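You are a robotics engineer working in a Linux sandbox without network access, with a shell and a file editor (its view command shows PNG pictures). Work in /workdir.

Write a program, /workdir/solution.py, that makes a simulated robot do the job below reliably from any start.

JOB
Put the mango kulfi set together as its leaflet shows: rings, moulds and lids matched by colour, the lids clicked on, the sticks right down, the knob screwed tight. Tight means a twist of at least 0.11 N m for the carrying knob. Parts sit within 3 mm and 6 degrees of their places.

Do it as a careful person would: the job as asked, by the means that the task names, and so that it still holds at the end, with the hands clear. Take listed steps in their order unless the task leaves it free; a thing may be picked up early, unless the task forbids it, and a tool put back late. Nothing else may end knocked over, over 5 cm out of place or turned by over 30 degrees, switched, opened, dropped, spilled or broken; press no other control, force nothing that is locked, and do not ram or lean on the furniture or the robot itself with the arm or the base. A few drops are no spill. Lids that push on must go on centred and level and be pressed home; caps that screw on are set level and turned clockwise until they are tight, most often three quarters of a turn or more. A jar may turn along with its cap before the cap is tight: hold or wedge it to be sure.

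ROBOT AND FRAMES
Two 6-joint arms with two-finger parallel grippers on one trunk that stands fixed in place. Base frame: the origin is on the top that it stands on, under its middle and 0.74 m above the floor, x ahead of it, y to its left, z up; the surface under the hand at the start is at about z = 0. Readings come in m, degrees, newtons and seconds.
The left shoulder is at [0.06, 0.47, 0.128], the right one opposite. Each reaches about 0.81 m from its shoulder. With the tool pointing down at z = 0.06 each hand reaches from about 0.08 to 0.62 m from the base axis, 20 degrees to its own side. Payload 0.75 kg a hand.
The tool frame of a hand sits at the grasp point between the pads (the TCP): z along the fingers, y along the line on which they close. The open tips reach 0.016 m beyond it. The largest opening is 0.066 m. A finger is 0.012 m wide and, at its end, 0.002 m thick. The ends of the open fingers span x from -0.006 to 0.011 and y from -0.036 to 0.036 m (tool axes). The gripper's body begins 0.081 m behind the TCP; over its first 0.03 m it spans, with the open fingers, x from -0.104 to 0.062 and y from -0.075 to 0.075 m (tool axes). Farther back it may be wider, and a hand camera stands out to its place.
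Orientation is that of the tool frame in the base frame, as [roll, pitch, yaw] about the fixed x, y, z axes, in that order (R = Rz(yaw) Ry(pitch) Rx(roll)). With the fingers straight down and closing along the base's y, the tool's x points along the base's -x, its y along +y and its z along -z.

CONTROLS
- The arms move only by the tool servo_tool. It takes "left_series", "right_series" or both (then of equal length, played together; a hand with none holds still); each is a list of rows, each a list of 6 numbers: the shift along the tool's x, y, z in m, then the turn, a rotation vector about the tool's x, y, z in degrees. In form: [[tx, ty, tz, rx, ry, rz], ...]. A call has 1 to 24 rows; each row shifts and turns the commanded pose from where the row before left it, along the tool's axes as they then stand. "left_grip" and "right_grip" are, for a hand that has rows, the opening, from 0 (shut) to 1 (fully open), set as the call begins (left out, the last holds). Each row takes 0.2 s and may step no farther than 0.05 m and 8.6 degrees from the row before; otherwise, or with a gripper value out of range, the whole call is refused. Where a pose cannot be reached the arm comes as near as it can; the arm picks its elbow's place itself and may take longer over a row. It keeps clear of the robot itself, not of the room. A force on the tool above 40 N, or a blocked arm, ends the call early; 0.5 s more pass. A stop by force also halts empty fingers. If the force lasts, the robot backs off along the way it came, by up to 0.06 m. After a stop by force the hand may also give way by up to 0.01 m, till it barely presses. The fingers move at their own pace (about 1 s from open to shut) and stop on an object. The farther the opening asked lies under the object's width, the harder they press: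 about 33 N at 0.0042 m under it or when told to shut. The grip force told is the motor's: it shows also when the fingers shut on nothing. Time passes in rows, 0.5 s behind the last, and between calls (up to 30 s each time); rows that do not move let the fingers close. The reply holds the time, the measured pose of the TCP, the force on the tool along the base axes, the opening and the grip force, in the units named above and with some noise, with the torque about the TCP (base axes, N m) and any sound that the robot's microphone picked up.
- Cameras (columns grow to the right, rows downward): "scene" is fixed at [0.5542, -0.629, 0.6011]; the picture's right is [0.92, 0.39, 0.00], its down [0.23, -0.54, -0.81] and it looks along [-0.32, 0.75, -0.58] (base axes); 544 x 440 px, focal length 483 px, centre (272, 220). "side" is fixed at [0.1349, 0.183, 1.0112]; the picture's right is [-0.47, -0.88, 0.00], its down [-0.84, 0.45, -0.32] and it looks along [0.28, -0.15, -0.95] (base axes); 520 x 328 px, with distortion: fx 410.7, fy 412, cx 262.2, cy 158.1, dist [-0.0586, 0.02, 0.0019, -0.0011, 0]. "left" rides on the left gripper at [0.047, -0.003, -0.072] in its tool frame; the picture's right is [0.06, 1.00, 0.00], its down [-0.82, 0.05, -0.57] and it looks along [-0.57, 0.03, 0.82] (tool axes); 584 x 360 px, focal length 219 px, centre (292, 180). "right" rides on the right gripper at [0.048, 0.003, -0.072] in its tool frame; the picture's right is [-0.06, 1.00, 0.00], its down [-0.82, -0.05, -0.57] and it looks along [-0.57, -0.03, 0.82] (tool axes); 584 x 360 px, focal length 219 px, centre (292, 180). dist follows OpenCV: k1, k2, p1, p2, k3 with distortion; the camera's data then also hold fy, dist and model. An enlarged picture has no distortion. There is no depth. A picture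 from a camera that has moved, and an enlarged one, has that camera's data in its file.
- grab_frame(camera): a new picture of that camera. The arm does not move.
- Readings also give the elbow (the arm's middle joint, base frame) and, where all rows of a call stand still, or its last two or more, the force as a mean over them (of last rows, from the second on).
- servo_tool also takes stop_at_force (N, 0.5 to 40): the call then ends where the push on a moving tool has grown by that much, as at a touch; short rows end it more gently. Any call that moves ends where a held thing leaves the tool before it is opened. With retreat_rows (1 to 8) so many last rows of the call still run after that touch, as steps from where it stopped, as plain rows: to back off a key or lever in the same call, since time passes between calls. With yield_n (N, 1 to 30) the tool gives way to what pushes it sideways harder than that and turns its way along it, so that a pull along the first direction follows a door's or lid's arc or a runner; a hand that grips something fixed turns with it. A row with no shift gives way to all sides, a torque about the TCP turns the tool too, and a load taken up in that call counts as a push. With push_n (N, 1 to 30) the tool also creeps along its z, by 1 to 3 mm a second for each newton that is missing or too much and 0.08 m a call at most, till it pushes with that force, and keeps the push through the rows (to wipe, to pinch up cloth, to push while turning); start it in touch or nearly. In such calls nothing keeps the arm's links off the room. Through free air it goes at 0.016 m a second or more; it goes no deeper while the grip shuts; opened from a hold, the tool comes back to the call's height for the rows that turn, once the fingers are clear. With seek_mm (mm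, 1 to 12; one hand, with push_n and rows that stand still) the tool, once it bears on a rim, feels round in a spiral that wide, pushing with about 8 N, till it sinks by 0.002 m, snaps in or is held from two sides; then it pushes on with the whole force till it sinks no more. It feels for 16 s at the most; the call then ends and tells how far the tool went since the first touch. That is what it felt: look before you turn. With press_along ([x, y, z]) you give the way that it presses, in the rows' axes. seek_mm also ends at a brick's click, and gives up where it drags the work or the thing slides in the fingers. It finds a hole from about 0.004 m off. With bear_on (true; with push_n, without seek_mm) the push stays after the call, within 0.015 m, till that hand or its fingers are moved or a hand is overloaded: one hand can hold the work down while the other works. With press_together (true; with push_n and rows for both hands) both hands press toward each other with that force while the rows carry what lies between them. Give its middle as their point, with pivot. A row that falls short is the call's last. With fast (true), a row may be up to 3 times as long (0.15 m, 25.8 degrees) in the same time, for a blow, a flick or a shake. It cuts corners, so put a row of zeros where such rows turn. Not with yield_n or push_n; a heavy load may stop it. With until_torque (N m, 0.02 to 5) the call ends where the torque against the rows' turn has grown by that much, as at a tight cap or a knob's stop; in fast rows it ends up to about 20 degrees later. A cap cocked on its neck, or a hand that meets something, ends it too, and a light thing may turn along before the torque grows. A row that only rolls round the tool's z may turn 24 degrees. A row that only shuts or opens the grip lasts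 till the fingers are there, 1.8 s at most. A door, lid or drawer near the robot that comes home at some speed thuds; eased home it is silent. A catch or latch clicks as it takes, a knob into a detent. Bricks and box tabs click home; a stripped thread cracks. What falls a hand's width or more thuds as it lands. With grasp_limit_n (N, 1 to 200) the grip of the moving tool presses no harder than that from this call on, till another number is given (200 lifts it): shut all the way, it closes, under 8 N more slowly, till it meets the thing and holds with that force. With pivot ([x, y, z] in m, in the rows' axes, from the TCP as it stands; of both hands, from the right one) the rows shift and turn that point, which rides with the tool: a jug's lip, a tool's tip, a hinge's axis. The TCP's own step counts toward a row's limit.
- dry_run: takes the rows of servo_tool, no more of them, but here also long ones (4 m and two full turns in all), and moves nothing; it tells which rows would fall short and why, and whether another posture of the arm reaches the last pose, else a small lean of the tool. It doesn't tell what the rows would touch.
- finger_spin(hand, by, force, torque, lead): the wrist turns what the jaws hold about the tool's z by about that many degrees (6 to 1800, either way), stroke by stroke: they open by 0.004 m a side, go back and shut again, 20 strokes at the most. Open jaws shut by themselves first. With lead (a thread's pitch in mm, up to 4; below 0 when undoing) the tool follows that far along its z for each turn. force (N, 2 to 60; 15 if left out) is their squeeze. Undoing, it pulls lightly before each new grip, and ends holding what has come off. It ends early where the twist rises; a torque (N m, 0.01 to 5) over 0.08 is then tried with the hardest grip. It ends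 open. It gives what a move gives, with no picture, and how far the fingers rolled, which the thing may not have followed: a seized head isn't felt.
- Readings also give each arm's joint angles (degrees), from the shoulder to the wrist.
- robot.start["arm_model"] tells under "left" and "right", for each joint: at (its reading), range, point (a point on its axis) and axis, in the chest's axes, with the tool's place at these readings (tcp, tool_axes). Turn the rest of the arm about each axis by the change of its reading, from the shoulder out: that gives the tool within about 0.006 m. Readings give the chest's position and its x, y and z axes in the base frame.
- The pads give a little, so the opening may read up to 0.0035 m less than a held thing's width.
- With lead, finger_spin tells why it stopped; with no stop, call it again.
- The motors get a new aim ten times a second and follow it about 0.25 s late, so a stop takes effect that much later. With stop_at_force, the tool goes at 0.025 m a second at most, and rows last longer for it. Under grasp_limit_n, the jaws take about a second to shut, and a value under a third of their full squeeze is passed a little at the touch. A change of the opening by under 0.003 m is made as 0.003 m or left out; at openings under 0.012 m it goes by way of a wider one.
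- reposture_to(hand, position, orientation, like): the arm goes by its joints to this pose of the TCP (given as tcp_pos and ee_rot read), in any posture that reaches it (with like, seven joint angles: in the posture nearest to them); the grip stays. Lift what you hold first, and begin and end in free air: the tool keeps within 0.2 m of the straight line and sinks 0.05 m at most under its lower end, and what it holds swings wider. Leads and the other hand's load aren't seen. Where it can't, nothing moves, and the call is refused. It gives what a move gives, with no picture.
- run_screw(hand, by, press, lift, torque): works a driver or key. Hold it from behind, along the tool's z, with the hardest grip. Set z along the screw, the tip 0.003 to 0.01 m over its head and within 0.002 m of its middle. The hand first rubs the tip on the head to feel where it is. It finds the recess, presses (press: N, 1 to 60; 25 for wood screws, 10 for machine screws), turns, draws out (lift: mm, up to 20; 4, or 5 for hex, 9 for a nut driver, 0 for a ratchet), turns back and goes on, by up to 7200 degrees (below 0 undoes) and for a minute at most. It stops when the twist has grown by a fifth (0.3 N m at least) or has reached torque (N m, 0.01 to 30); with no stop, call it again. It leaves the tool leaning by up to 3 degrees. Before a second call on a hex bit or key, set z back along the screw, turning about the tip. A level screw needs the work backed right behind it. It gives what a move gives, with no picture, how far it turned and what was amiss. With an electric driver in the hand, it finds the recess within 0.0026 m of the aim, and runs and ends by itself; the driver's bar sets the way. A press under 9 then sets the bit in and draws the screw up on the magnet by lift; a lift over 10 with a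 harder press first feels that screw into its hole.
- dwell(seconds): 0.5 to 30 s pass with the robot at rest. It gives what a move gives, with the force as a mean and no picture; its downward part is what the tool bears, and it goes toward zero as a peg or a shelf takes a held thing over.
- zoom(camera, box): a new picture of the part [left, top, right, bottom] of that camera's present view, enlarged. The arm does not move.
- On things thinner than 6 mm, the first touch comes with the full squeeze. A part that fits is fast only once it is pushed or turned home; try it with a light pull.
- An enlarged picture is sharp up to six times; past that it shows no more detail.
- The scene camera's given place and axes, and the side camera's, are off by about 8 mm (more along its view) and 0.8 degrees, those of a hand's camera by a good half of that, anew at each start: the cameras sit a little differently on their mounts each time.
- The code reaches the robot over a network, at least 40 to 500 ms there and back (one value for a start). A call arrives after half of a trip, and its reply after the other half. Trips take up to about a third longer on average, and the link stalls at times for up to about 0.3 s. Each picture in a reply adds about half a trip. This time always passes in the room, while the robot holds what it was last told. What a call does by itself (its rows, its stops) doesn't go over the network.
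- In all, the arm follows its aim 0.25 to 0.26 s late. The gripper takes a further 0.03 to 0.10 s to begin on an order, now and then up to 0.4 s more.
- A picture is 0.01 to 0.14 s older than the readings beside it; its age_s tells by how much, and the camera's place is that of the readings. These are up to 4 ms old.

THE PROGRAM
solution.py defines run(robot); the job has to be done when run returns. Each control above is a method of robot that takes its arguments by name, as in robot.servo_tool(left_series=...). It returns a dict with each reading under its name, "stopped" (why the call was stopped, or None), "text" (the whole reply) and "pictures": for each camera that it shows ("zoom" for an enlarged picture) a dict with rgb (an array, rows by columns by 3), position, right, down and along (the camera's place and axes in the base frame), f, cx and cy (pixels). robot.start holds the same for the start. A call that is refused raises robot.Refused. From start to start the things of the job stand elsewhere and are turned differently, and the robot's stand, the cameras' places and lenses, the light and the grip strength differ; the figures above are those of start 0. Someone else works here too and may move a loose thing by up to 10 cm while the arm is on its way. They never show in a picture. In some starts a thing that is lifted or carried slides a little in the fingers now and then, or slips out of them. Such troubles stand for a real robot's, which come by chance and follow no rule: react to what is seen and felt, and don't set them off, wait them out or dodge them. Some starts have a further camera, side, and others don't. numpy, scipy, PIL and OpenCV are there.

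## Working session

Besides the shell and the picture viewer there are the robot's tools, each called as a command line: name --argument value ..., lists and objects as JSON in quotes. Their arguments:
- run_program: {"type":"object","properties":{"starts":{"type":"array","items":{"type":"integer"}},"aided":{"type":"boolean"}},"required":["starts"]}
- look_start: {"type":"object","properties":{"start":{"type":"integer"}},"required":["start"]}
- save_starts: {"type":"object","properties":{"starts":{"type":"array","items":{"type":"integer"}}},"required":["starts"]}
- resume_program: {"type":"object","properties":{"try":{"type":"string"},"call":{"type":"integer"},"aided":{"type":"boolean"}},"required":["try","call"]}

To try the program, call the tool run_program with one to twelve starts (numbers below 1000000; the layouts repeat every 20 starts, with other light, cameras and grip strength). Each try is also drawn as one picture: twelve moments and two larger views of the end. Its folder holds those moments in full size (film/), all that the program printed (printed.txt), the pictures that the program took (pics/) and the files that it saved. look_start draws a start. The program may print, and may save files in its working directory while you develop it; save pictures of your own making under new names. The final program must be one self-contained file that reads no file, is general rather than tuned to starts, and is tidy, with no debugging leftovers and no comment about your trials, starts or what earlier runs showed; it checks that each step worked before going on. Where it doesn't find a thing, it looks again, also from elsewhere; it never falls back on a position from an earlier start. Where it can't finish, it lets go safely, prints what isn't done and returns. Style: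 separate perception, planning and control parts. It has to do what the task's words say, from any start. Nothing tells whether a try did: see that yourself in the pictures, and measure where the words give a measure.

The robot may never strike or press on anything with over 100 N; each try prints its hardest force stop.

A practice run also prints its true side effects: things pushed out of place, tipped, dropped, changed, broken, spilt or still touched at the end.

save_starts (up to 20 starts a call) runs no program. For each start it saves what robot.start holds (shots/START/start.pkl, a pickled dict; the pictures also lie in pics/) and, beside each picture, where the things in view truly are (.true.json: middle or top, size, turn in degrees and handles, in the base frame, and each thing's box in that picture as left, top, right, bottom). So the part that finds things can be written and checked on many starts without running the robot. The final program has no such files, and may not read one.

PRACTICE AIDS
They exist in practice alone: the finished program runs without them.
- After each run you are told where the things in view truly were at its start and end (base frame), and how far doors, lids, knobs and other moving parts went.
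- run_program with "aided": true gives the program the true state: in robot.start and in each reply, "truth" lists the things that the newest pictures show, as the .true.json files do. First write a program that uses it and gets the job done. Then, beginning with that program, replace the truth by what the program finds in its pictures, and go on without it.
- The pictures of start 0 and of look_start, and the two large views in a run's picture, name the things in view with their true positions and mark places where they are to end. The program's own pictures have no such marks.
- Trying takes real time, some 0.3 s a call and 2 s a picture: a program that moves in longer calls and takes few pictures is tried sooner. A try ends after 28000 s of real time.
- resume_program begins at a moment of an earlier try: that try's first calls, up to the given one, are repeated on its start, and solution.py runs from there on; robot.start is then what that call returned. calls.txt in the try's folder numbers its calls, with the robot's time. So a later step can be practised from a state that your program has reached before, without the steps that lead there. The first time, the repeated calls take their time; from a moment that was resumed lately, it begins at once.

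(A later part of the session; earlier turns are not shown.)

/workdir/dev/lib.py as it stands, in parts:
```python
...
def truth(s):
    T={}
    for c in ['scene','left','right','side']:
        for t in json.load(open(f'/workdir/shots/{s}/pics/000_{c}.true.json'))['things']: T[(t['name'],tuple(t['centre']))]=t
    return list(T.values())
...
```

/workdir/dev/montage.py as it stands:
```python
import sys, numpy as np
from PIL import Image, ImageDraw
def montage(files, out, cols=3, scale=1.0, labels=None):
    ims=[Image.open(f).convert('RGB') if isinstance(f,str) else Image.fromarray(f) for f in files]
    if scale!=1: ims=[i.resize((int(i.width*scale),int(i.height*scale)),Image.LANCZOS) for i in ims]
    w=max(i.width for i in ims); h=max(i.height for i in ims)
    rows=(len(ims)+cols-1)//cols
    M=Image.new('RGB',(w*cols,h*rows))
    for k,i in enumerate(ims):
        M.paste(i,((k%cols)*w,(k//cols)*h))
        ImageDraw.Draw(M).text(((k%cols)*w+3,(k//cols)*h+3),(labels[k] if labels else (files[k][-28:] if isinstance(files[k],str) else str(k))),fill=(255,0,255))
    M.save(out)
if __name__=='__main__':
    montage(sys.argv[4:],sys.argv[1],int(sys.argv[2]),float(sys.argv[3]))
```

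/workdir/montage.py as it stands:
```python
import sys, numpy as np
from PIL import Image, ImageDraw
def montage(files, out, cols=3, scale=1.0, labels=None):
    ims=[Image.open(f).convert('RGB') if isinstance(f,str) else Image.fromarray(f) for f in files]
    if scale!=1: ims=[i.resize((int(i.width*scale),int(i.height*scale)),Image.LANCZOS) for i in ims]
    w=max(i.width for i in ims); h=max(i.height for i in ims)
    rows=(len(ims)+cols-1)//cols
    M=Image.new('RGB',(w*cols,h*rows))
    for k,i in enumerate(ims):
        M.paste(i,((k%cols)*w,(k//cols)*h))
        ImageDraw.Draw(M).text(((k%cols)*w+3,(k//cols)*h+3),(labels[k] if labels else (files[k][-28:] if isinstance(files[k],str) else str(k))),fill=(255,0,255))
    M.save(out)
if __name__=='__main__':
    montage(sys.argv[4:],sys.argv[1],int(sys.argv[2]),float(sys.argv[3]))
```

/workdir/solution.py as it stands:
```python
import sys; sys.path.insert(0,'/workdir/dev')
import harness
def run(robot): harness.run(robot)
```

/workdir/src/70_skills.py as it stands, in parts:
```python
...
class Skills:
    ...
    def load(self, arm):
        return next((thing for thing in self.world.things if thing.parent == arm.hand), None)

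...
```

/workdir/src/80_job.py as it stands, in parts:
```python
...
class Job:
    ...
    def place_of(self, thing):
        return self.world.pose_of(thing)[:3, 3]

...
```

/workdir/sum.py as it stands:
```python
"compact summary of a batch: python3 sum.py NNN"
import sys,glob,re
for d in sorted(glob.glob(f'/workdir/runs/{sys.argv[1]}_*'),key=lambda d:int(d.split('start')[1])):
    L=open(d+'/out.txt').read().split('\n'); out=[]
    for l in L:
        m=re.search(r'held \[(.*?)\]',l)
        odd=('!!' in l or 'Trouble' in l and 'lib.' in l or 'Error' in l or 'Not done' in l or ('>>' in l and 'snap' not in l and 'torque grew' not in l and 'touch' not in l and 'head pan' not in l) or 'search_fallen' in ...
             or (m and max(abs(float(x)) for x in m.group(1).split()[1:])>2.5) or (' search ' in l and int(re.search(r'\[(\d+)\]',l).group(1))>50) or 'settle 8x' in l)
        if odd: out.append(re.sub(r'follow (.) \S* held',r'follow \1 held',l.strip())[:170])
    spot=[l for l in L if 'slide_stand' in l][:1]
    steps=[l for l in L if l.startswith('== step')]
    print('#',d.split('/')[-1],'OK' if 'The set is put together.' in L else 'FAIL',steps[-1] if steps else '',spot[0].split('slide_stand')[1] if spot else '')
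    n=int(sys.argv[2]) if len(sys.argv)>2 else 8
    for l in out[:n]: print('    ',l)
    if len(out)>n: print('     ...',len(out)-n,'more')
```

run_program --starts '[113,114,115,116,117,118,119,120,121,122]'

```text
start 113: the program ran to its end; ended at 1128 s after 672 calls; force stops 0; side effects: none; picture: runs/034_start113/film.png
truly, at the start (base frame, m): kulfi stand middle [0.375, 0.006, 0.047], turned -91.0 degrees; red kulfi mould middle [0.448, 0.276, 0.045], turned -92.0 degrees; yellow kulfi mould middle [0.359, 0.319, 0.045], turned -92.0 degrees; green kulfi mould middle [0.45, 0.356, 0.045], turned -92.0 degrees; blue kulfi mould middle [0.446, 0.196, 0.045], turned -92.0 degrees; white kulfi mould middle [0.357, 0.239, 0.045], turned -92.0 degrees; bamboo stick middle [0.433, -0.156, 0.069], turned -84.0 degrees; bamboo stick middle [0.438, -0.201, 0.069], turned -84.0 degrees; bamboo stick middle [0.443, -0.246, 0.069], turned -84.0 degrees; bamboo stick middle [0.448, -0.29, 0.069], turned -84.0 degrees; bamboo stick middle [0.453, -0.335, 0.069], turned -84.0 degrees; red mould lid middle [0.358, -0.336, 0.015], turned -84.0 degrees; yellow mould lid middle [0.34, -0.177, 0.015], turned -84.0 degrees; green mould lid middle [0.26, -0.226, 0.015], turned -84.0 degrees; blue mould lid middle [0.349, -0.256, 0.015], turned -84.0 degrees; white mould lid middle [0.269, -0.306, 0.015], turned -84.0 degrees
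truly, at the end (base frame, m): kulfi stand middle [0.182, 0.013, 0.047], turned -93.0 degrees; red kulfi mould middle [0.127, 0.016, 0.055], turned -152.0 degrees; yellow kulfi mould middle [0.163, -0.038, 0.055], turned -146.0 degrees; green kulfi mould middle [0.225, -0.022, 0.055], turned -149.0 degrees; blue kulfi mould middle [0.229, 0.042, 0.055], turned -124.0 degrees; white kulfi mould middle [0.168, 0.067, 0.055], turned -137.0 degrees; bamboo stick middle [0.169, 0.067, 0.083], turned 9.0 degrees; bamboo stick middle [0.23, 0.041, 0.083], turned -17.0 degrees; bamboo stick middle [0.127, 0.015, 0.083], turned -5.0 degrees; bamboo stick middle [0.225, -0.021, 0.083], turned 1.0 degrees; bamboo stick middle [0.163, -0.039, 0.083], turned -11.0 degrees; red mould lid middle [0.127, 0.016, 0.095], turned 0.0 degrees; yellow mould lid middle [0.163, -0.038, 0.095], turned -10.0 degrees; green mould lid middle [0.225, -0.022, 0.095], turned -83.0 degrees; blue mould lid middle [0.229, 0.042, 0.095], turned -62.0 degrees; white mould lid middle [0.168, 0.067, 0.095], turned -18.0 degrees

start 114: the program ran to its end; ended at 1294 s after 630 calls; force stops 0; side effects: none; picture: runs/034_start114/film.png
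truly, at the start (base frame, m): kulfi stand middle [0.314, 0.075, 0.047], turned 157.0 degrees; red kulfi mould middle [0.45, 0.33, 0.045], turned -90.0 degrees; yellow kulfi mould middle [0.36, 0.37, 0.045], turned -90.0 degrees; green kulfi mould middle [0.45, 0.41, 0.045], turned -90.0 degrees; blue kulfi mould middle [0.45, 0.25, 0.045], turned -90.0 degrees; white kulfi mould middle [0.36, 0.29, 0.045], turned -90.0 degrees; bamboo stick middle [0.437, -0.099, 0.069], turned -85.0 degrees; bamboo stick middle [0.44, -0.144, 0.069], turned -85.0 degrees; bamboo stick middle [0.444, -0.189, 0.069], turned -85.0 degrees; bamboo stick middle [0.447, -0.234, 0.069], turned -85.0 degrees; bamboo stick middle [0.451, -0.279, 0.069], turned -85.0 degrees; red mould lid middle [0.356, -0.276, 0.015], turned -85.0 degrees; yellow mould lid middle [0.343, -0.117, 0.015], turned -85.0 degrees; green mould lid middle [0.261, -0.164, 0.015], turned -85.0 degrees; blue mould lid middle [0.349, -0.197, 0.015], turned -85.0 degrees; white mould lid middle [0.268, -0.243, 0.015], turned -85.0 degrees
truly, at the end (base frame, m): kulfi stand middle [0.181, 0.017, 0.047], turned 156.0 degrees; red kulfi mould middle [0.204, 0.067, 0.055], turned -137.0 degrees; yellow kulfi mould middle [0.14, 0.054, 0.055], turned -153.0 degrees; green kulfi mould middle [0.133, -0.01, 0.055], turned -165.0 degrees; blue kulfi mould middle [0.191, -0.037, 0.055], turned -139.0 degrees; white kulfi mould middle [0.237, 0.01, 0.055], turned -130.0 degrees; bamboo stick middle [0.204, 0.067, 0.083], turned -10.0 degrees; bamboo stick middle [0.14, 0.055, 0.083], turned -3.0 degrees; bamboo stick middle [0.238, 0.009, 0.083], turned -13.0 degrees; bamboo stick middle [0.134, -0.01, 0.083], turned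 -6.0 degrees; bamboo stick middle [0.192, -0.037, 0.083], turned -14.0 degrees; red mould lid middle [0.204, 0.067, 0.095], turned -34.0 degrees; yellow mould lid middle [0.14, 0.054, 0.095], turned -117.0 degrees; green mould lid middle [0.133, -0.01, 0.095], turned -52.0 degrees; blue mould lid middle [0.191, -0.037, 0.095], turned -14.0 degrees; white mould lid middle [0.237, 0.01, 0.095], turned -63.0 degrees

start 115: the program ran to its end; ended at 1169 s after 638 calls; force stops 0; side effects: none; picture: runs/034_start115/film.png
truly, at the start (base frame, m): kulfi stand middle [0.373, 0.046, 0.047], turned -78.0 degrees; red kulfi mould middle [0.412, 0.309, 0.045], turned -94.0 degrees; yellow kulfi mould middle [0.325, 0.355, 0.045], turned -94.0 degrees; green kulfi mould middle [0.417, 0.389, 0.045], turned -94.0 degrees; blue kulfi mould middle [0.406, 0.229, 0.045], turned -94.0 degrees; white kulfi mould middle [0.319, 0.275, 0.045], turned -94.0 degrees; bamboo stick middle [0.439, -0.113, 0.069], turned -88.0 degrees; bamboo stick middle [0.44, -0.158, 0.069], turned -88.0 degrees; bamboo stick middle [0.442, -0.203, 0.069], turned -88.0 degrees; bamboo stick middle [0.443, -0.248, 0.069], turned -88.0 degrees; bamboo stick middle [0.444, -0.293, 0.069], turned -88.0 degrees; red mould lid middle [0.349, -0.286, 0.015], turned -88.0 degrees; yellow mould lid middle [0.345, -0.126, 0.015], turned -88.0 degrees; green mould lid middle [0.261, -0.168, 0.015], turned -88.0 degrees; blue mould lid middle [0.347, -0.206, 0.015], turned -88.0 degrees; white mould lid middle [0.263, -0.248, 0.015], turned -88.0 degrees
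truly, at the end (base frame, m): kulfi stand middle [0.167, 0.019, 0.047], turned -84.0 degrees; red kulfi mould middle [0.111, 0.015, 0.055], turned -158.0 degrees; yellow kulfi mould middle [0.156, -0.036, 0.055], turned -166.0 degrees; green kulfi mould middle [0.217, -0.009, 0.055], turned -170.0 degrees; blue kulfi mould middle [0.209, 0.055, 0.055], turned -148.0 degrees; white kulfi mould middle [0.146, 0.07, 0.055], turned -154.0 degrees; bamboo stick middle [0.209, 0.055, 0.083], turned -26.0 degrees; bamboo stick middle [0.146, 0.071, 0.083], turned -23.0 degrees; bamboo stick middle [0.217, -0.009, 0.083], turned -13.0 degrees; bamboo stick middle [0.112, 0.015, 0.083], turned -17.0 degrees; bamboo stick middle [0.156, -0.035, 0.083], turned -27.0 degrees; red mould lid middle [0.111, 0.015, 0.095], turned -12.0 degrees; yellow mould lid middle [0.156, -0.036, 0.095], turned -24.0 degrees; green mould lid middle [0.217, -0.009, 0.095], turned -93.0 degrees; blue mould lid middle [0.209, 0.055, 0.095], turned -103.0 degrees; white mould lid middle [0.146, 0.07, 0.095], turned -100.0 degrees

start 116: the program ran to its end; ended at 1187 s after 672 calls; force stops 0; side effects: none; picture: runs/034_start116/film.png
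truly, at the start (base frame, m): kulfi stand middle [0.395, 0.001, 0.047], turned -75.0 degrees; red kulfi mould middle [0.426, 0.268, 0.045], turned -95.0 degrees; yellow kulfi mould middle [0.34, 0.316, 0.045], turned -95.0 degrees; green kulfi mould middle [0.433, 0.348, 0.045], turned -95.0 degrees; blue kulfi mould middle [0.418, 0.189, 0.045], turned -95.0 degrees; white kulfi mould middle [0.333, 0.237, 0.045], turned -95.0 degrees; bamboo stick middle [0.454, -0.163, 0.069], turned -89.0 degrees; bamboo stick middle [0.455, -0.207, 0.069], turned -89.0 degrees; bamboo stick middle [0.456, -0.252, 0.069], turned -89.0 degrees; bamboo stick middle [0.457, -0.297, 0.069], turned -89.0 degrees; bamboo stick middle [0.459, -0.342, 0.069], turned -89.0 degrees; red mould lid middle [0.363, -0.335, 0.015], turned -89.0 degrees; yellow mould lid middle [0.359, -0.175, 0.015], turned -89.0 degrees; green mould lid middle [0.275, -0.217, 0.015], turned -89.0 degrees; blue mould lid middle [0.361, -0.255, 0.015], turned -89.0 degrees; white mould lid middle [0.277, -0.297, 0.015], turned -89.0 degrees
truly, at the end (base frame, m): kulfi stand middle [0.18, 0.014, 0.047], turned -38.0 degrees; red kulfi mould middle [0.146, -0.029, 0.055], turned -153.0 degrees; yellow kulfi mould middle [0.211, -0.032, 0.055], turned -137.0 degrees; green kulfi mould middle [0.234, 0.03, 0.055], turned -146.0 degrees; blue kulfi mould middle [0.182, 0.071, 0.055], turned -136.0 degrees; white kulfi mould middle [0.127, 0.034, 0.055], turned -136.0 degrees; bamboo stick middle [0.183, 0.07, 0.083], turned -6.0 degrees; bamboo stick middle [0.127, 0.035, 0.083], turned 0.0 degrees; bamboo stick middle [0.211, -0.032, 0.083], turned -14.0 degrees; bamboo stick middle [0.147, -0.029, 0.083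], turned -5.0 degrees; bamboo stick middle [0.233, 0.03, 0.083], turned -14.0 degrees; red mould lid middle [0.146, -0.029, 0.095], turned -40.0 degrees; yellow mould lid middle [0.211, -0.032, 0.095], turned -107.0 degrees; green mould lid middle [0.234, 0.03, 0.095], turned -84.0 degrees; blue mould lid middle [0.182, 0.071, 0.095], turned -108.0 degrees; white mould lid middle [0.127, 0.034, 0.095], turned -45.0 degrees

start 117: the program ran to its end; ended at 1214 s after 632 calls; force stops 0; side effects: none; picture: runs/034_start117/film.png
truly, at the start (base frame, m): kulfi stand middle [0.336, 0.063, 0.047], turned -57.0 degrees; red kulfi mould middle [0.45, 0.33, 0.045], turned -90.0 degrees; yellow kulfi mould middle [0.36, 0.37, 0.045], turned -90.0 degrees; green kulfi mould middle [0.45, 0.41, 0.045], turned -90.0 degrees; blue kulfi mould middle [0.45, 0.25, 0.045], turned -90.0 degrees; white kulfi mould middle [0.36, 0.29, 0.045], turned -90.0 degrees; bamboo stick middle [0.455, -0.11, 0.069], turned -90.0 degrees; bamboo stick middle [0.455, -0.155, 0.069], turned -90.0 degrees; bamboo stick middle [0.455, -0.2, 0.069], turned -90.0 degrees; bamboo stick middle [0.455, -0.245, 0.069], turned -90.0 degrees; bamboo stick middle [0.455, -0.29, 0.069], turned -90.0 degrees; red mould lid middle [0.36, -0.28, 0.015], turned -90.0 degrees; yellow mould lid middle [0.36, -0.12, 0.015], turned -90.0 degrees; green mould lid middle [0.275, -0.16, 0.015], turned -90.0 degrees; blue mould lid middle [0.36, -0.2, 0.015], turned -90.0 degrees; white mould lid middle [0.275, -0.24, 0.015], turned -90.0 degrees
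truly, at the end (base frame, m): kulfi stand middle [0.186, 0.01, 0.047], turned -55.0 degrees; red kulfi mould middle [0.14, -0.021, 0.055], turned -153.0 degrees; yellow kulfi mould middle [0.202, -0.043, 0.055], turned -154.0 degrees; green kulfi mould middle [0.242, 0.01, 0.055], turned -150.0 degrees; blue kulfi mould middle [0.205, 0.062, 0.055], turned -136.0 degrees; white kulfi mould middle [0.143, 0.045, 0.055], turned -137.0 degrees; bamboo stick middle [0.205, 0.063, 0.083], turned -10.0 degrees; bamboo stick middle [0.143, 0.045, 0.083], turned -7.0 degrees; bamboo stick middle [0.242, 0.01, 0.083], turned -3.0 degrees; bamboo stick middle [0.14, -0.021, 0.083], turned -4.0 degrees; bamboo stick middle [0.203, -0.042, 0.083], turned -15.0 degrees; red mould lid middle [0.14, -0.021, 0.095], turned -14.0 degrees; yellow mould lid middle [0.202, -0.043, 0.095], turned -24.0 degrees; green mould lid middle [0.242, 0.01, 0.095], turned -62.0 degrees; blue mould lid middle [0.205, 0.062, 0.095], turned -105.0 degrees; white mould lid middle [0.143, 0.045, 0.095], turned -70.0 degrees

start 118: the program ran to its end; ended at 1115 s after 650 calls; force stops 0; side effects: none; picture: runs/034_start118/film.png
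truly, at the start (base frame, m): kulfi stand middle [0.305, 0.06, 0.047], turned 31.0 degrees; red kulfi mould middle [0.44, 0.331, 0.045], turned -89.0 degrees; yellow kulfi mould middle [0.349, 0.37, 0.045], turned -89.0 degrees; green kulfi mould middle [0.438, 0.411, 0.045], turned -89.0 degrees; blue kulfi mould middle [0.441, 0.251, 0.045], turned -89.0 degrees; white kulfi mould middle [0.35, 0.29, 0.045], turned -89.0 degrees; bamboo stick middle [0.455, -0.11, 0.069], turned -90.0 degrees; bamboo stick middle [0.455, -0.155, 0.069], turned -90.0 degrees; bamboo stick middle [0.455, -0.2, 0.069], turned -90.0 degrees; bamboo stick middle [0.455, -0.245, 0.069], turned -90.0 degrees; bamboo stick middle [0.455, -0.29, 0.069], turned -90.0 degrees; red mould lid middle [0.36, -0.28, 0.015], turned -90.0 degrees; yellow mould lid middle [0.36, -0.12, 0.015], turned -90.0 degrees; green mould lid middle [0.275, -0.16, 0.015], turned -90.0 degrees; blue mould lid middle [0.36, -0.2, 0.015], turned -90.0 degrees; white mould lid middle [0.275, -0.24, 0.015], turned -90.0 degrees
truly, at the end (base frame, m): kulfi stand middle [0.191, 0.014, 0.047], turned 24.0 degrees; red kulfi mould middle [0.214, -0.038, 0.055], turned -157.0 degrees; yellow kulfi mould middle [0.246, 0.019, 0.055], turned -154.0 degrees; green kulfi mould middle [0.203, 0.069, 0.055], turned -165.0 degrees; blue kulfi mould middle [0.141, 0.042, 0.055], turned -158.0 degrees; white kulfi mould middle [0.149, -0.023, 0.055], turned -143.0 degrees; bamboo stick middle [0.204, 0.068, 0.083], turned -18.0 degrees; bamboo stick middle [0.247, 0.019, 0.083], turned -28.0 degrees; bamboo stick middle [0.141, 0.041, 0.083], turned 3.0 degrees; bamboo stick middle [0.213, -0.037, 0.083], turned -25.0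 degrees; bamboo stick middle [0.149, -0.023, 0.083], turned -18.0 degrees; red mould lid middle [0.214, -0.038, 0.095], turned -67.0 degrees; yellow mould lid middle [0.246, 0.019, 0.095], turned -83.0 degrees; green mould lid middle [0.203, 0.069, 0.095], turned -82.0 degrees; blue mould lid middle [0.141, 0.042, 0.095], turned -111.0 degrees; white mould lid middle [0.149, -0.023, 0.095], turned -71.0 degrees

start 119: the program ran to its end; ended at 1193 s after 633 calls; force stops 0; side effects: none; picture: runs/034_start119/film.png
truly, at the start (base frame, m): kulfi stand middle [0.323, 0.059, 0.047], turned -72.0 degrees; red kulfi mould middle [0.447, 0.32, 0.045], turned -92.0 degrees; yellow kulfi mould middle [0.358, 0.363, 0.045], turned -92.0 degrees; green kulfi mould middle [0.45, 0.4, 0.045], turned -92.0 degrees; blue kulfi mould middle [0.444, 0.24, 0.045], turned -92.0 degrees; white kulfi mould middle [0.355, 0.283, 0.045], turned -92.0 degrees; bamboo stick middle [0.455, -0.11, 0.069], turned -90.0 degrees; bamboo stick middle [0.455, -0.155, 0.069], turned -90.0 degrees; bamboo stick middle [0.455, -0.2, 0.069], turned -90.0 degrees; bamboo stick middle [0.455, -0.245, 0.069], turned -90.0 degrees; bamboo stick middle [0.455, -0.29, 0.069], turned -90.0 degrees; red mould lid middle [0.36, -0.28, 0.015], turned -90.0 degrees; yellow mould lid middle [0.36, -0.12, 0.015], turned -90.0 degrees; green mould lid middle [0.275, -0.16, 0.015], turned -90.0 degrees; blue mould lid middle [0.36, -0.2, 0.015], turned -90.0 degrees; white mould lid middle [0.275, -0.24, 0.015], turned -90.0 degrees
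truly, at the end (base frame, m): kulfi stand middle [0.19, 0.023, 0.047], turned -79.0 degrees; red kulfi mould middle [0.134, 0.012, 0.055], turned -161.0 degrees; yellow kulfi mould middle [0.182, -0.034, 0.055], turned -151.0 degrees; green kulfi mould middle [0.239, -0.002, 0.055], turned -160.0 degrees; blue kulfi mould middle [0.229, 0.062, 0.055], turned -134.0 degrees; white kulfi mould middle [0.163, 0.07, 0.055], turned -142.0 degrees; bamboo stick middle [0.229, 0.062, 0.083], turned -20.0 degrees; bamboo stick middle [0.163, 0.07, 0.083], turned -12.0 degrees; bamboo stick middle [0.239, -0.002, 0.083], turned -21.0 degrees; bamboo stick middle [0.135, 0.012, 0.083], turned -11.0 degrees; bamboo stick middle [0.182, -0.033, 0.083], turned -17.0 degrees; red mould lid middle [0.134, 0.012, 0.095], turned -6.0 degrees; yellow mould lid middle [0.182, -0.034, 0.095], turned -14.0 degrees; green mould lid middle [0.239, -0.002, 0.095], turned -90.0 degrees; blue mould lid middle [0.229, 0.062, 0.095], turned -123.0 degrees; white mould lid middle [0.163, 0.07, 0.095], turned -96.0 degrees

start 120: the program ran to its end; ended at 1088 s after 635 calls; force stops 0; side effects: none; picture: runs/034_start120/film.png
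truly, at the start (base frame, m): kulfi stand middle [0.371, 0.075, 0.047], turned 80.0 degrees; red kulfi mould middle [0.449, 0.324, 0.045], turned -89.0 degrees; yellow kulfi mould middle [0.359, 0.363, 0.045], turned -89.0 degrees; green kulfi mould middle [0.448, 0.404, 0.045], turned -89.0 degrees; blue kulfi mould middle [0.45, 0.244, 0.045], turned -89.0 degrees; white kulfi mould middle [0.36, 0.283, 0.045], turned -89.0 degrees; bamboo stick middle [0.433, -0.113, 0.069], turned -97.0 degrees; bamboo stick middle [0.428, -0.157, 0.069], turned -97.0 degrees; bamboo stick middle [0.422, -0.202, 0.069], turned -97.0 degrees; bamboo stick middle [0.416, -0.247, 0.069], turned -97.0 degrees; bamboo stick middle [0.411, -0.291, 0.069], turned -97.0 degrees; red mould lid middle [0.318, -0.269, 0.015], turned -97.0 degrees; yellow mould lid middle [0.338, -0.111, 0.015], turned -97.0 degrees; green mould lid middle [0.249, -0.14, 0.015], turned -97.0 degrees; blue mould lid middle [0.328, -0.19, 0.015], turned -97.0 degrees; white mould lid middle [0.239, -0.219, 0.015], turned -97.0 degrees
truly, at the end (base frame, m): kulfi stand middle [0.181, 0.036, 0.047], turned 85.0 degrees; red kulfi mould middle [0.236, 0.031, 0.055], turned -138.0 degrees; yellow kulfi mould middle [0.203, 0.086, 0.055], turned -139.0 degrees; green kulfi mould middle [0.14, 0.072, 0.055], turned -158.0 degrees; blue kulfi mould middle [0.134, 0.006, 0.055], turned -139.0 degrees; white kulfi mould middle [0.194, -0.019, 0.055], turned -139.0 degrees; bamboo stick middle [0.203, 0.086, 0.083], turned -11.0 degrees; bamboo stick middle [0.141, 0.071, 0.083], turned -2.0 degrees; bamboo stick middle [0.237, 0.03, 0.083], turned -14.0 degrees; bamboo stick middle [0.134, 0.006, 0.083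], turned -2.0 degrees; bamboo stick middle [0.195, -0.019, 0.083], turned -11.0 degrees; red mould lid middle [0.236, 0.031, 0.095], turned -110.0 degrees; yellow mould lid middle [0.203, 0.086, 0.095], turned -105.0 degrees; green mould lid middle [0.14, 0.072, 0.095], turned -91.0 degrees; blue mould lid middle [0.134, 0.006, 0.095], turned -47.0 degrees; white mould lid middle [0.194, -0.019, 0.095], turned -81.0 degrees

start 121: the program ran to its end; ended at 1110 s after 645 calls; force stops 0; side effects: none; picture: runs/034_start121/film.png
truly, at the start (base frame, m): kulfi stand middle [0.404, 0.071, 0.047], turned 166.0 degrees; red kulfi mould middle [0.453, 0.324, 0.045], turned -91.0 degrees; yellow kulfi mould middle [0.363, 0.365, 0.045], turned -91.0 degrees; green kulfi mould middle [0.454, 0.404, 0.045], turned -91.0 degrees; blue kulfi mould middle [0.451, 0.244, 0.045], turned -91.0 degrees; white kulfi mould middle [0.362, 0.285, 0.045], turned -91.0 degrees; bamboo stick middle [0.405, -0.111, 0.069], turned -80.0 degrees; bamboo stick middle [0.413, -0.155, 0.069], turned -80.0 degrees; bamboo stick middle [0.421, -0.2, 0.069], turned -80.0 degrees; bamboo stick middle [0.429, -0.244, 0.069], turned -80.0 degrees; bamboo stick middle [0.437, -0.288, 0.069], turned -80.0 degrees; red mould lid middle [0.342, -0.295, 0.015], turned -80.0 degrees; yellow mould lid middle [0.313, -0.138, 0.015], turned -80.0 degrees; green mould lid middle [0.237, -0.192, 0.015], turned -80.0 degrees; blue mould lid middle [0.327, -0.217, 0.015], turned -80.0 degrees; white mould lid middle [0.251, -0.271, 0.015], turned -80.0 degrees
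truly, at the end (base frame, m): kulfi stand middle [0.187, 0.015, 0.047], turned 177.0 degrees; red kulfi mould middle [0.19, 0.07, 0.055], turned -149.0 degrees; yellow kulfi mould middle [0.136, 0.036, 0.055], turned -157.0 degrees; green kulfi mould middle [0.152, -0.027, 0.055], turned -155.0 degrees; blue kulfi mould middle [0.218, -0.031, 0.055], turned -135.0 degrees; white kulfi mould middle [0.242, 0.029, 0.055], turned -125.0 degrees; bamboo stick middle [0.19, 0.07, 0.083], turned 8.0 degrees; bamboo stick middle [0.242, 0.029, 0.083], turned -13.0 degrees; bamboo stick middle [0.136, 0.036, 0.083], turned -6.0 degrees; bamboo stick middle [0.218, -0.032, 0.083], turned -14.0 degrees; bamboo stick middle [0.151, -0.028, 0.083], turned -7.0 degrees; red mould lid middle [0.19, 0.07, 0.095], turned -38.0 degrees; yellow mould lid middle [0.136, 0.036, 0.095], turned -98.0 degrees; green mould lid middle [0.152, -0.027, 0.095], turned -56.0 degrees; blue mould lid middle [0.218, -0.031, 0.095], turned -11.0 degrees; white mould lid middle [0.242, 0.029, 0.095], turned -25.0 degrees

start 122: the program ran to its end; ended at 1360 s after 631 calls; force stops 0; side effects: none; picture: runs/034_start122/film.png
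truly, at the start (base frame, m): kulfi stand middle [0.398, 0.06, 0.047], turned 72.0 degrees; red kulfi mould middle [0.426, 0.311, 0.045], turned -92.0 degrees; yellow kulfi mould middle [0.337, 0.354, 0.045], turned -92.0 degrees; green kulfi mould middle [0.429, 0.391, 0.045], turned -92.0 degrees; blue kulfi mould middle [0.423, 0.231, 0.045], turned -92.0 degrees; white kulfi mould middle [0.335, 0.274, 0.045], turned -92.0 degrees; bamboo stick middle [0.444, -0.101, 0.069], turned -89.0 degrees; bamboo stick middle [0.445, -0.146, 0.069], turned -89.0 degrees; bamboo stick middle [0.446, -0.191, 0.069], turned -89.0 degrees; bamboo stick middle [0.447, -0.236, 0.069], turned -89.0 degrees; bamboo stick middle [0.448, -0.281, 0.069], turned -89.0 degrees; red mould lid middle [0.353, -0.273, 0.015], turned -89.0 degrees; yellow mould lid middle [0.349, -0.113, 0.015], turned -89.0 degrees; green mould lid middle [0.265, -0.155, 0.015], turned -89.0 degrees; blue mould lid middle [0.351, -0.193, 0.015], turned -89.0 degrees; white mould lid middle [0.267, -0.235, 0.015], turned -89.0 degrees
truly, at the end (base frame, m): kulfi stand middle [0.167, 0.016, 0.047], turned 86.0 degrees; red kulfi mould middle [0.223, 0.013, 0.055], turned -139.0 degrees; yellow kulfi mould middle [0.188, 0.068, 0.055], turned -141.0 degrees; green kulfi mould middle [0.124, 0.052, 0.055], turned -163.0 degrees; blue kulfi mould middle [0.12, -0.013, 0.055], turned -141.0 degrees; white kulfi mould middle [0.18, -0.038, 0.055], turned -134.0 degrees; bamboo stick middle [0.188, 0.069, 0.083], turned -10.0 degrees; bamboo stick middle [0.125, 0.052, 0.083], turned -5.0 degrees; bamboo stick middle [0.223, 0.013, 0.083], turned -15.0 degrees; bamboo stick middle [0.12, -0.012, 0.083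], turned -3.0 degrees; bamboo stick middle [0.18, -0.038, 0.083], turned -11.0 degrees; red mould lid middle [0.223, 0.013, 0.095], turned -22.0 degrees; yellow mould lid middle [0.188, 0.068, 0.095], turned -98.0 degrees; green mould lid middle [0.124, 0.052, 0.095], turned -95.0 degrees; blue mould lid middle [0.12, -0.013, 0.095], turned -5.0 degrees; white mould lid middle [0.18, -0.038, 0.095], turned -64.0 degrees
```

```bash
cd /workdir && cp dev/solution_033.py solution.py
python3 sum.py 034 5; for s in 113 114 115 116 117 118 119 120 121 122; do echo -n "$s: "; grep -E "twist|stroke|inspect black" runs/034_start$s/out.txt | tail -3 | sed -E 's/ +\[[0-9]+\] //' | tr '\n' '|'; echo; done; grep -E "stroke|slide" runs/034_start116/out.txt | cut -c1-100
```

```text
# 034_start113 OK == step 18 done at call 668, 315s  [181.7 13.1 -0.0] 
     [196] !! lower: the white lid does not sit right
     [567] !! lower: the black knob does not sit right
     [572] follow l held [4.2 0.2 -0.5 -0.2 2.9 -0.0] 97/107
# 034_start114 OK == step 18 done at call 626, 309s  [181.5 15.7 -0.0] 
     [108] follow l held [-1.2 0.2 2.7 -0.1 -0.0 0.0] 85/180
     [306] follow r held [7.0 0.3 -1.4 -1.3 5.6 0.5] 42/170 83/183 48/174 52/163 57/171 44/163 26/208 37/208 47/194 21/188 19/160 (5s)
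     [380] search r basti,basti,basti,basti  (2s)
     [444] follow r held [-1.0 -0.2 3.0 -0.0 -0.1 0.0] 91/129
# 034_start115 OK == step 18 done at call 634, 306s  [169.4 13.3 -0.0] 
     [608] search l ststa  (8s)
     [618] search l ststa  (7s)
# 034_start116 OK == step 18 done at call 668, 263s  [180.6 13.4 -0.0] 
     [62] follow l held [-1.2 0.2 4.7 -0.1 -0.7 0.0] 75/191 90/187 65/155 55/180 57/152 46/221 75/191 33/227 41/222 54/174 39/191 (5s)
     [69] search l  held [0.0 0.0 0.0 0.0 0.0 0.0] 93/98
     [75] search l
     [110] search l  held [0.0 0.0 0.0 0.0 0.0 0.0] 90/191
     [116] search l  held [0.0 0.0 0.0 0.0 0.0 0.0] 94/100
     ... 17 more
# 034_start117 OK == step 18 done at call 628, 283s  [187.8 15.5 0.0] 
     [51] search l ststa
     [222] search r whlid
# 034_start118 OK == step 18 done at call 646, 308s  [184.4 16.4 0.0] 
     [168] follow l held [0.5 0.2 5.9 -0.1 0.1 0.0] 76/191 93/189 62/155 61/194 55/211 28/179 93/187 38/165 43/217 35/139 37/134 (6s)
     [236] follow r held [1.2 -0.0 3.0 -0.0 -0.4 0.0] 26/171 90/175 49/156 54/187 43/157 43/187 64/183 54/180 37/164 44/192 44/180 (5s)
     [629] search l ststa  (7s)
# 034_start119 OK == step 18 done at call 629, 283s  [194.5 18.8 0.0] 
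# 034_start120 OK == step 18 done at call 631, 258s  [180.3 37.9 0.0] 
# 034_start121 OK == step 18 done at call 641, 284s  [191.9 15.9 -0.0] 
     [84] follow l held [-1.5 -0.2 4.2 0.2 -0.6 -0.0] 88/178
     [158] follow l held [-0.2 -1.4 0.7 1.2 5.5 -0.3] 45/184 81/196 38/136 52/215 46/142 51/180 81/196 36/161 90/193 40/179 34/179 (4s)
     [349] follow r held [1.7 -0.0 3.9 0.2 1.8 -0.1] 32/160 88/165 38/157 41/181 25/176 34/195 60/178 36/177 44/197 24/165 41/165 (6s)
# 034_start122 OK == step 18 done at call 627, 302s  [171.7 13.6 -0.0] 
113: twist True 3x T0.24 |inspect black knob off 0.2 z -0.4 tilt 0.3 |stroke firm True tight True roll 146 at [182.4 12.8] yaw 32.5 |
114: twist True 3x T0.23 |inspect black knob off 0.3 z -1.0 tilt 0.5 |stroke firm True tight True roll 146 at [183.7 15.8] yaw -78.7 |
115: twist True 4x T0.21 |inspect black knob off 0.1 z -0.6 tilt 0.2 |stroke firm True tight True roll 147 at [168.6 18.5] yaw 41.3 |
116: twist True 2x T0.21 |inspect black knob off 0.0 z -1.0 tilt 0.3 |stroke firm True tight True roll 146 at [179.7 14.3] yaw 87.7 |
117: twist True 2x T0.23 |inspect black knob off 0.6 z 0.1 tilt 0.5 |stroke firm True tight True roll 147 at [188.1 14.7] yaw 70.1 |
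118: twist True 5x T0.25 |inspect black knob off 0.1 z -0.3 tilt 0.4 |stroke firm True tight True roll 148 at [188.8 15.3] yaw 149.9 |
119: twist True 3x T0.21 |inspect black knob off 0.6 z 0.1 tilt 0.4 |stroke firm True tight True roll 145 at [186.9 19.8] yaw 47.3 |
120: twist True 3x T0.24 |inspect black knob off 0.1 z -0.4 tilt 0.4 |stroke firm True tight True roll 146 at [179.9 36.8] yaw -148.7 |
121: twist True 3x T0.24 |inspect black knob off 0.3 z 0.2 tilt 0.4 |stroke firm True tight True roll 146 at [192.2 16.3] yaw -57.4 |
122: twist True 4x T0.24 |inspect black knob off 0.2 z -0.1 tilt 0.3 |stroke firm True tight True roll 145 at [170.1 14.1] yaw -148.3 |
   [49] slide_stand [180.6 13.4 -0.0] 
   [600] stroke firm False tight False roll -149 at [180.4 13.4] yaw 88.5 
   [607] stroke firm False tight False roll -150 at [180.3 13.5] yaw 88.5 
   [615] stroke firm False tight False roll -150 at [180.3 13.5] yaw 88.4 
   [622] stroke firm False tight False roll -150 at [180.3 13.4] yaw 88.5 
   [629] stroke firm False tight False roll -150 at [180.4 13.5] yaw 88.4 
   [637] stroke firm False tight False roll -150 at [180.4 13.6] yaw 88.4 
   [646] stroke firm True tight False roll -149 at [179.8 14.1] yaw 87.7 
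   [656] stroke firm True tight False roll 83 at [179.8 14.2] yaw 87.6 
   [664] stroke firm True tight True roll 146 at [179.7 14.3] yaw 87.7 
```

```bash
cd /workdir && grep -nE "search|!!|>>" runs/034_start116/out.txt | grep -v "snap\|torque grew\|head pan" | cut -c1-130 | head -50; python3 montage.py view/a.png 2 0.55 runs/034_start116/ov/049.jpg runs/034_start116/ov/075.jpg runs/034_start116/ov/110.jpg runs/034_start116/film/11_*.png
```

```text
1:   [3] search l remou,ststa,whmou  (16s)
2:   [5] search l blkno,blmou,remou,whmou,yemou  (9s)
3:   [7] search l blmou,grmou,remou,yemou  (2s)
4:   [9] search l blmou,grmou,remou,ststa,whmou,yemou  (3s)
5:   [11] search l ststa,whmou  
6:   [13] search l blkno,ststa,whmou  (3s)
8:   [16] search r basti,basti,basti,basti,bllid,ststa,yelid  (17s)
9:   [18] search r basti,basti,basti,bllid,grlid,relid,whlid,yelid  (8s)
10:   [20] search r basti,basti,bllid,relid,yelid  
11:   [22] search r basti,basti,basti,bllid,grlid,relid,ststa,yelid  (3s)
12:   [24] search r bllid,grlid,ststa,yelid  (5s)
13:   [26] search r bllid,grlid,relid,ststa,whlid  (4s)
15:   [30] search l   
19:   [49] search l ststa  
28:   [69] search l  held [0.0 0.0 0.0 0.0 0.0 0.0] 93/98 
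31:   [75] search l   
49:   [110] search l  held [0.0 0.0 0.0 0.0 0.0 0.0] 90/191 
53:   [116] search l  held [0.0 0.0 0.0 0.0 0.0 0.0] 94/100 
56:   [122] search l   
68:   [145] search l   
77:   [158] search l  held [0.0 0.0 0.0 0.0 0.0 0.0] 70/185 90/185 63/153 53/174 52/167 47/155 94/185 29/220 29/217 42/177 29/185 
80:   [163] search l  held [0.0 0.0 0.0 0.0 0.0 0.0] 97/73 
83:   [169] search l   
87:   [173] search r   
96:   [192] !! lower: the blue lid does not sit right
117:   [229] search r   
204:   [393] search r   
206:   [398] search r   
207:   [400] search r basti  (2s)
223:   [431] search r   
225:   [435] search r   
226:   [437] search r basti  
```

View /workdir/view/a.png

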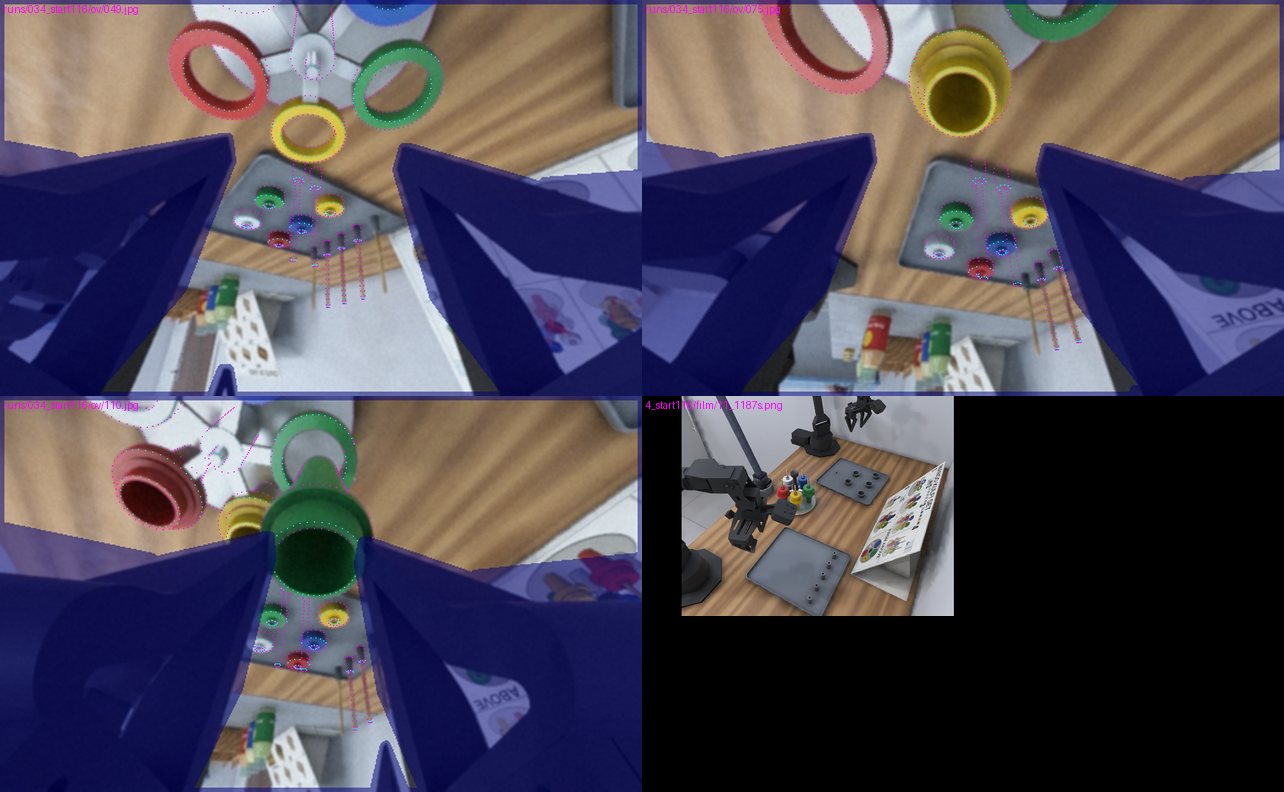

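```bash
cd /workdir && python3 montage.py view/a.png 2 0.6 runs/034_start116/ov/016.jpg runs/034_start116/ov/018.jpg runs/034_start116/ov/020.jpg runs/034_start116/ov/022.jpg; cat > dev/t_sticks.py <<'EOF'
from lib import *
for d in sorted(glob.glob('/workdir/runs/03[0-4]_*')):
    cks=sorted(glob.glob(d+'/ck_*.pkl'))
    if len(cks)<5 or '033_' in d: continue
    job,k=pickle.load(open(cks[1],'rb'))
    print(d[-8:],k,' '.join(str((job.place_of(s)[:2]*1e3).round().astype(int)) for s in sorted(job.sticks,key=lambda s:job.place_of(s)[1])))
EOF
cd dev && python3 t_sticks.py
```

```text
_start50 2 [ 446 -285] [ 448 -240] [ 450 -195] [ 453 -150] [ 455 -105]
_start59 2 [ 453 -291] [ 453 -246] [ 453 -201] [ 452 -156] [ 453 -111]
_start60 2 [ 409 -291] [ 415 -246] [ 420 -201] [ 426 -157] [ 432 -112]
_start61 2 [ 441 -289] [ 434 -244] [ 426 -200] [ 418 -156] [ 410 -111]
_start62 2 [ 451 -282] [ 450 -237] [ 448 -192] [ 447 -147] [ 446 -102]
_start63 2 [ 461 -288] [ 460 -243] [ 459 -198] [ 458 -153] [ 458 -108]
start110 2 [ 445 -286] [ 447 -240] [ 450 -196] [ 452 -151] [ 455 -106]
start111 2 [ 422 -293] [ 421 -248] [ 420 -203] [ 419 -158] [ 418 -113]
start112 2 [ 442 -294] [ 440 -249] [ 439 -204] [ 438 -159] [ 436 -114]
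start113 2 [ 453 -335] [ 448 -290] [ 443 -246] [ 438 -201] [ 433 -156]
start114 2 [ 452 -280] [ 448 -235] [ 445 -190] [ 442 -145] [ 438 -101]
start115 2 [ 445 -296] [ 444 -251] [ 442 -206] [ 441 -161] [ 440 -116]
start116 2 [ 457 -297] [ 456 -252] [ 454 -207] [ 268 -130] [ 295 -130]
start117 2 [ 455 -287] [ 454 -242] [ 456 -197] [ 456 -152] [ 456 -107]
start118 2 [ 452 -288] [ 452 -243] [ 452 -198] [ 452 -153] [ 452 -109]
start119 2 [ 453 -291] [ 453 -246] [ 453 -201] [ 452 -156] [ 452 -111]
start120 2 [ 410 -291] [ 415 -246] [ 420 -201] [ 426 -157] [ 432 -112]
start121 2 [ 441 -288] [ 434 -244] [ 426 -200] [ 418 -156] [ 410 -111]
start122 2 [ 451 -282] [ 450 -237] [ 449 -192] [ 448 -147] [ 447 -102]
```

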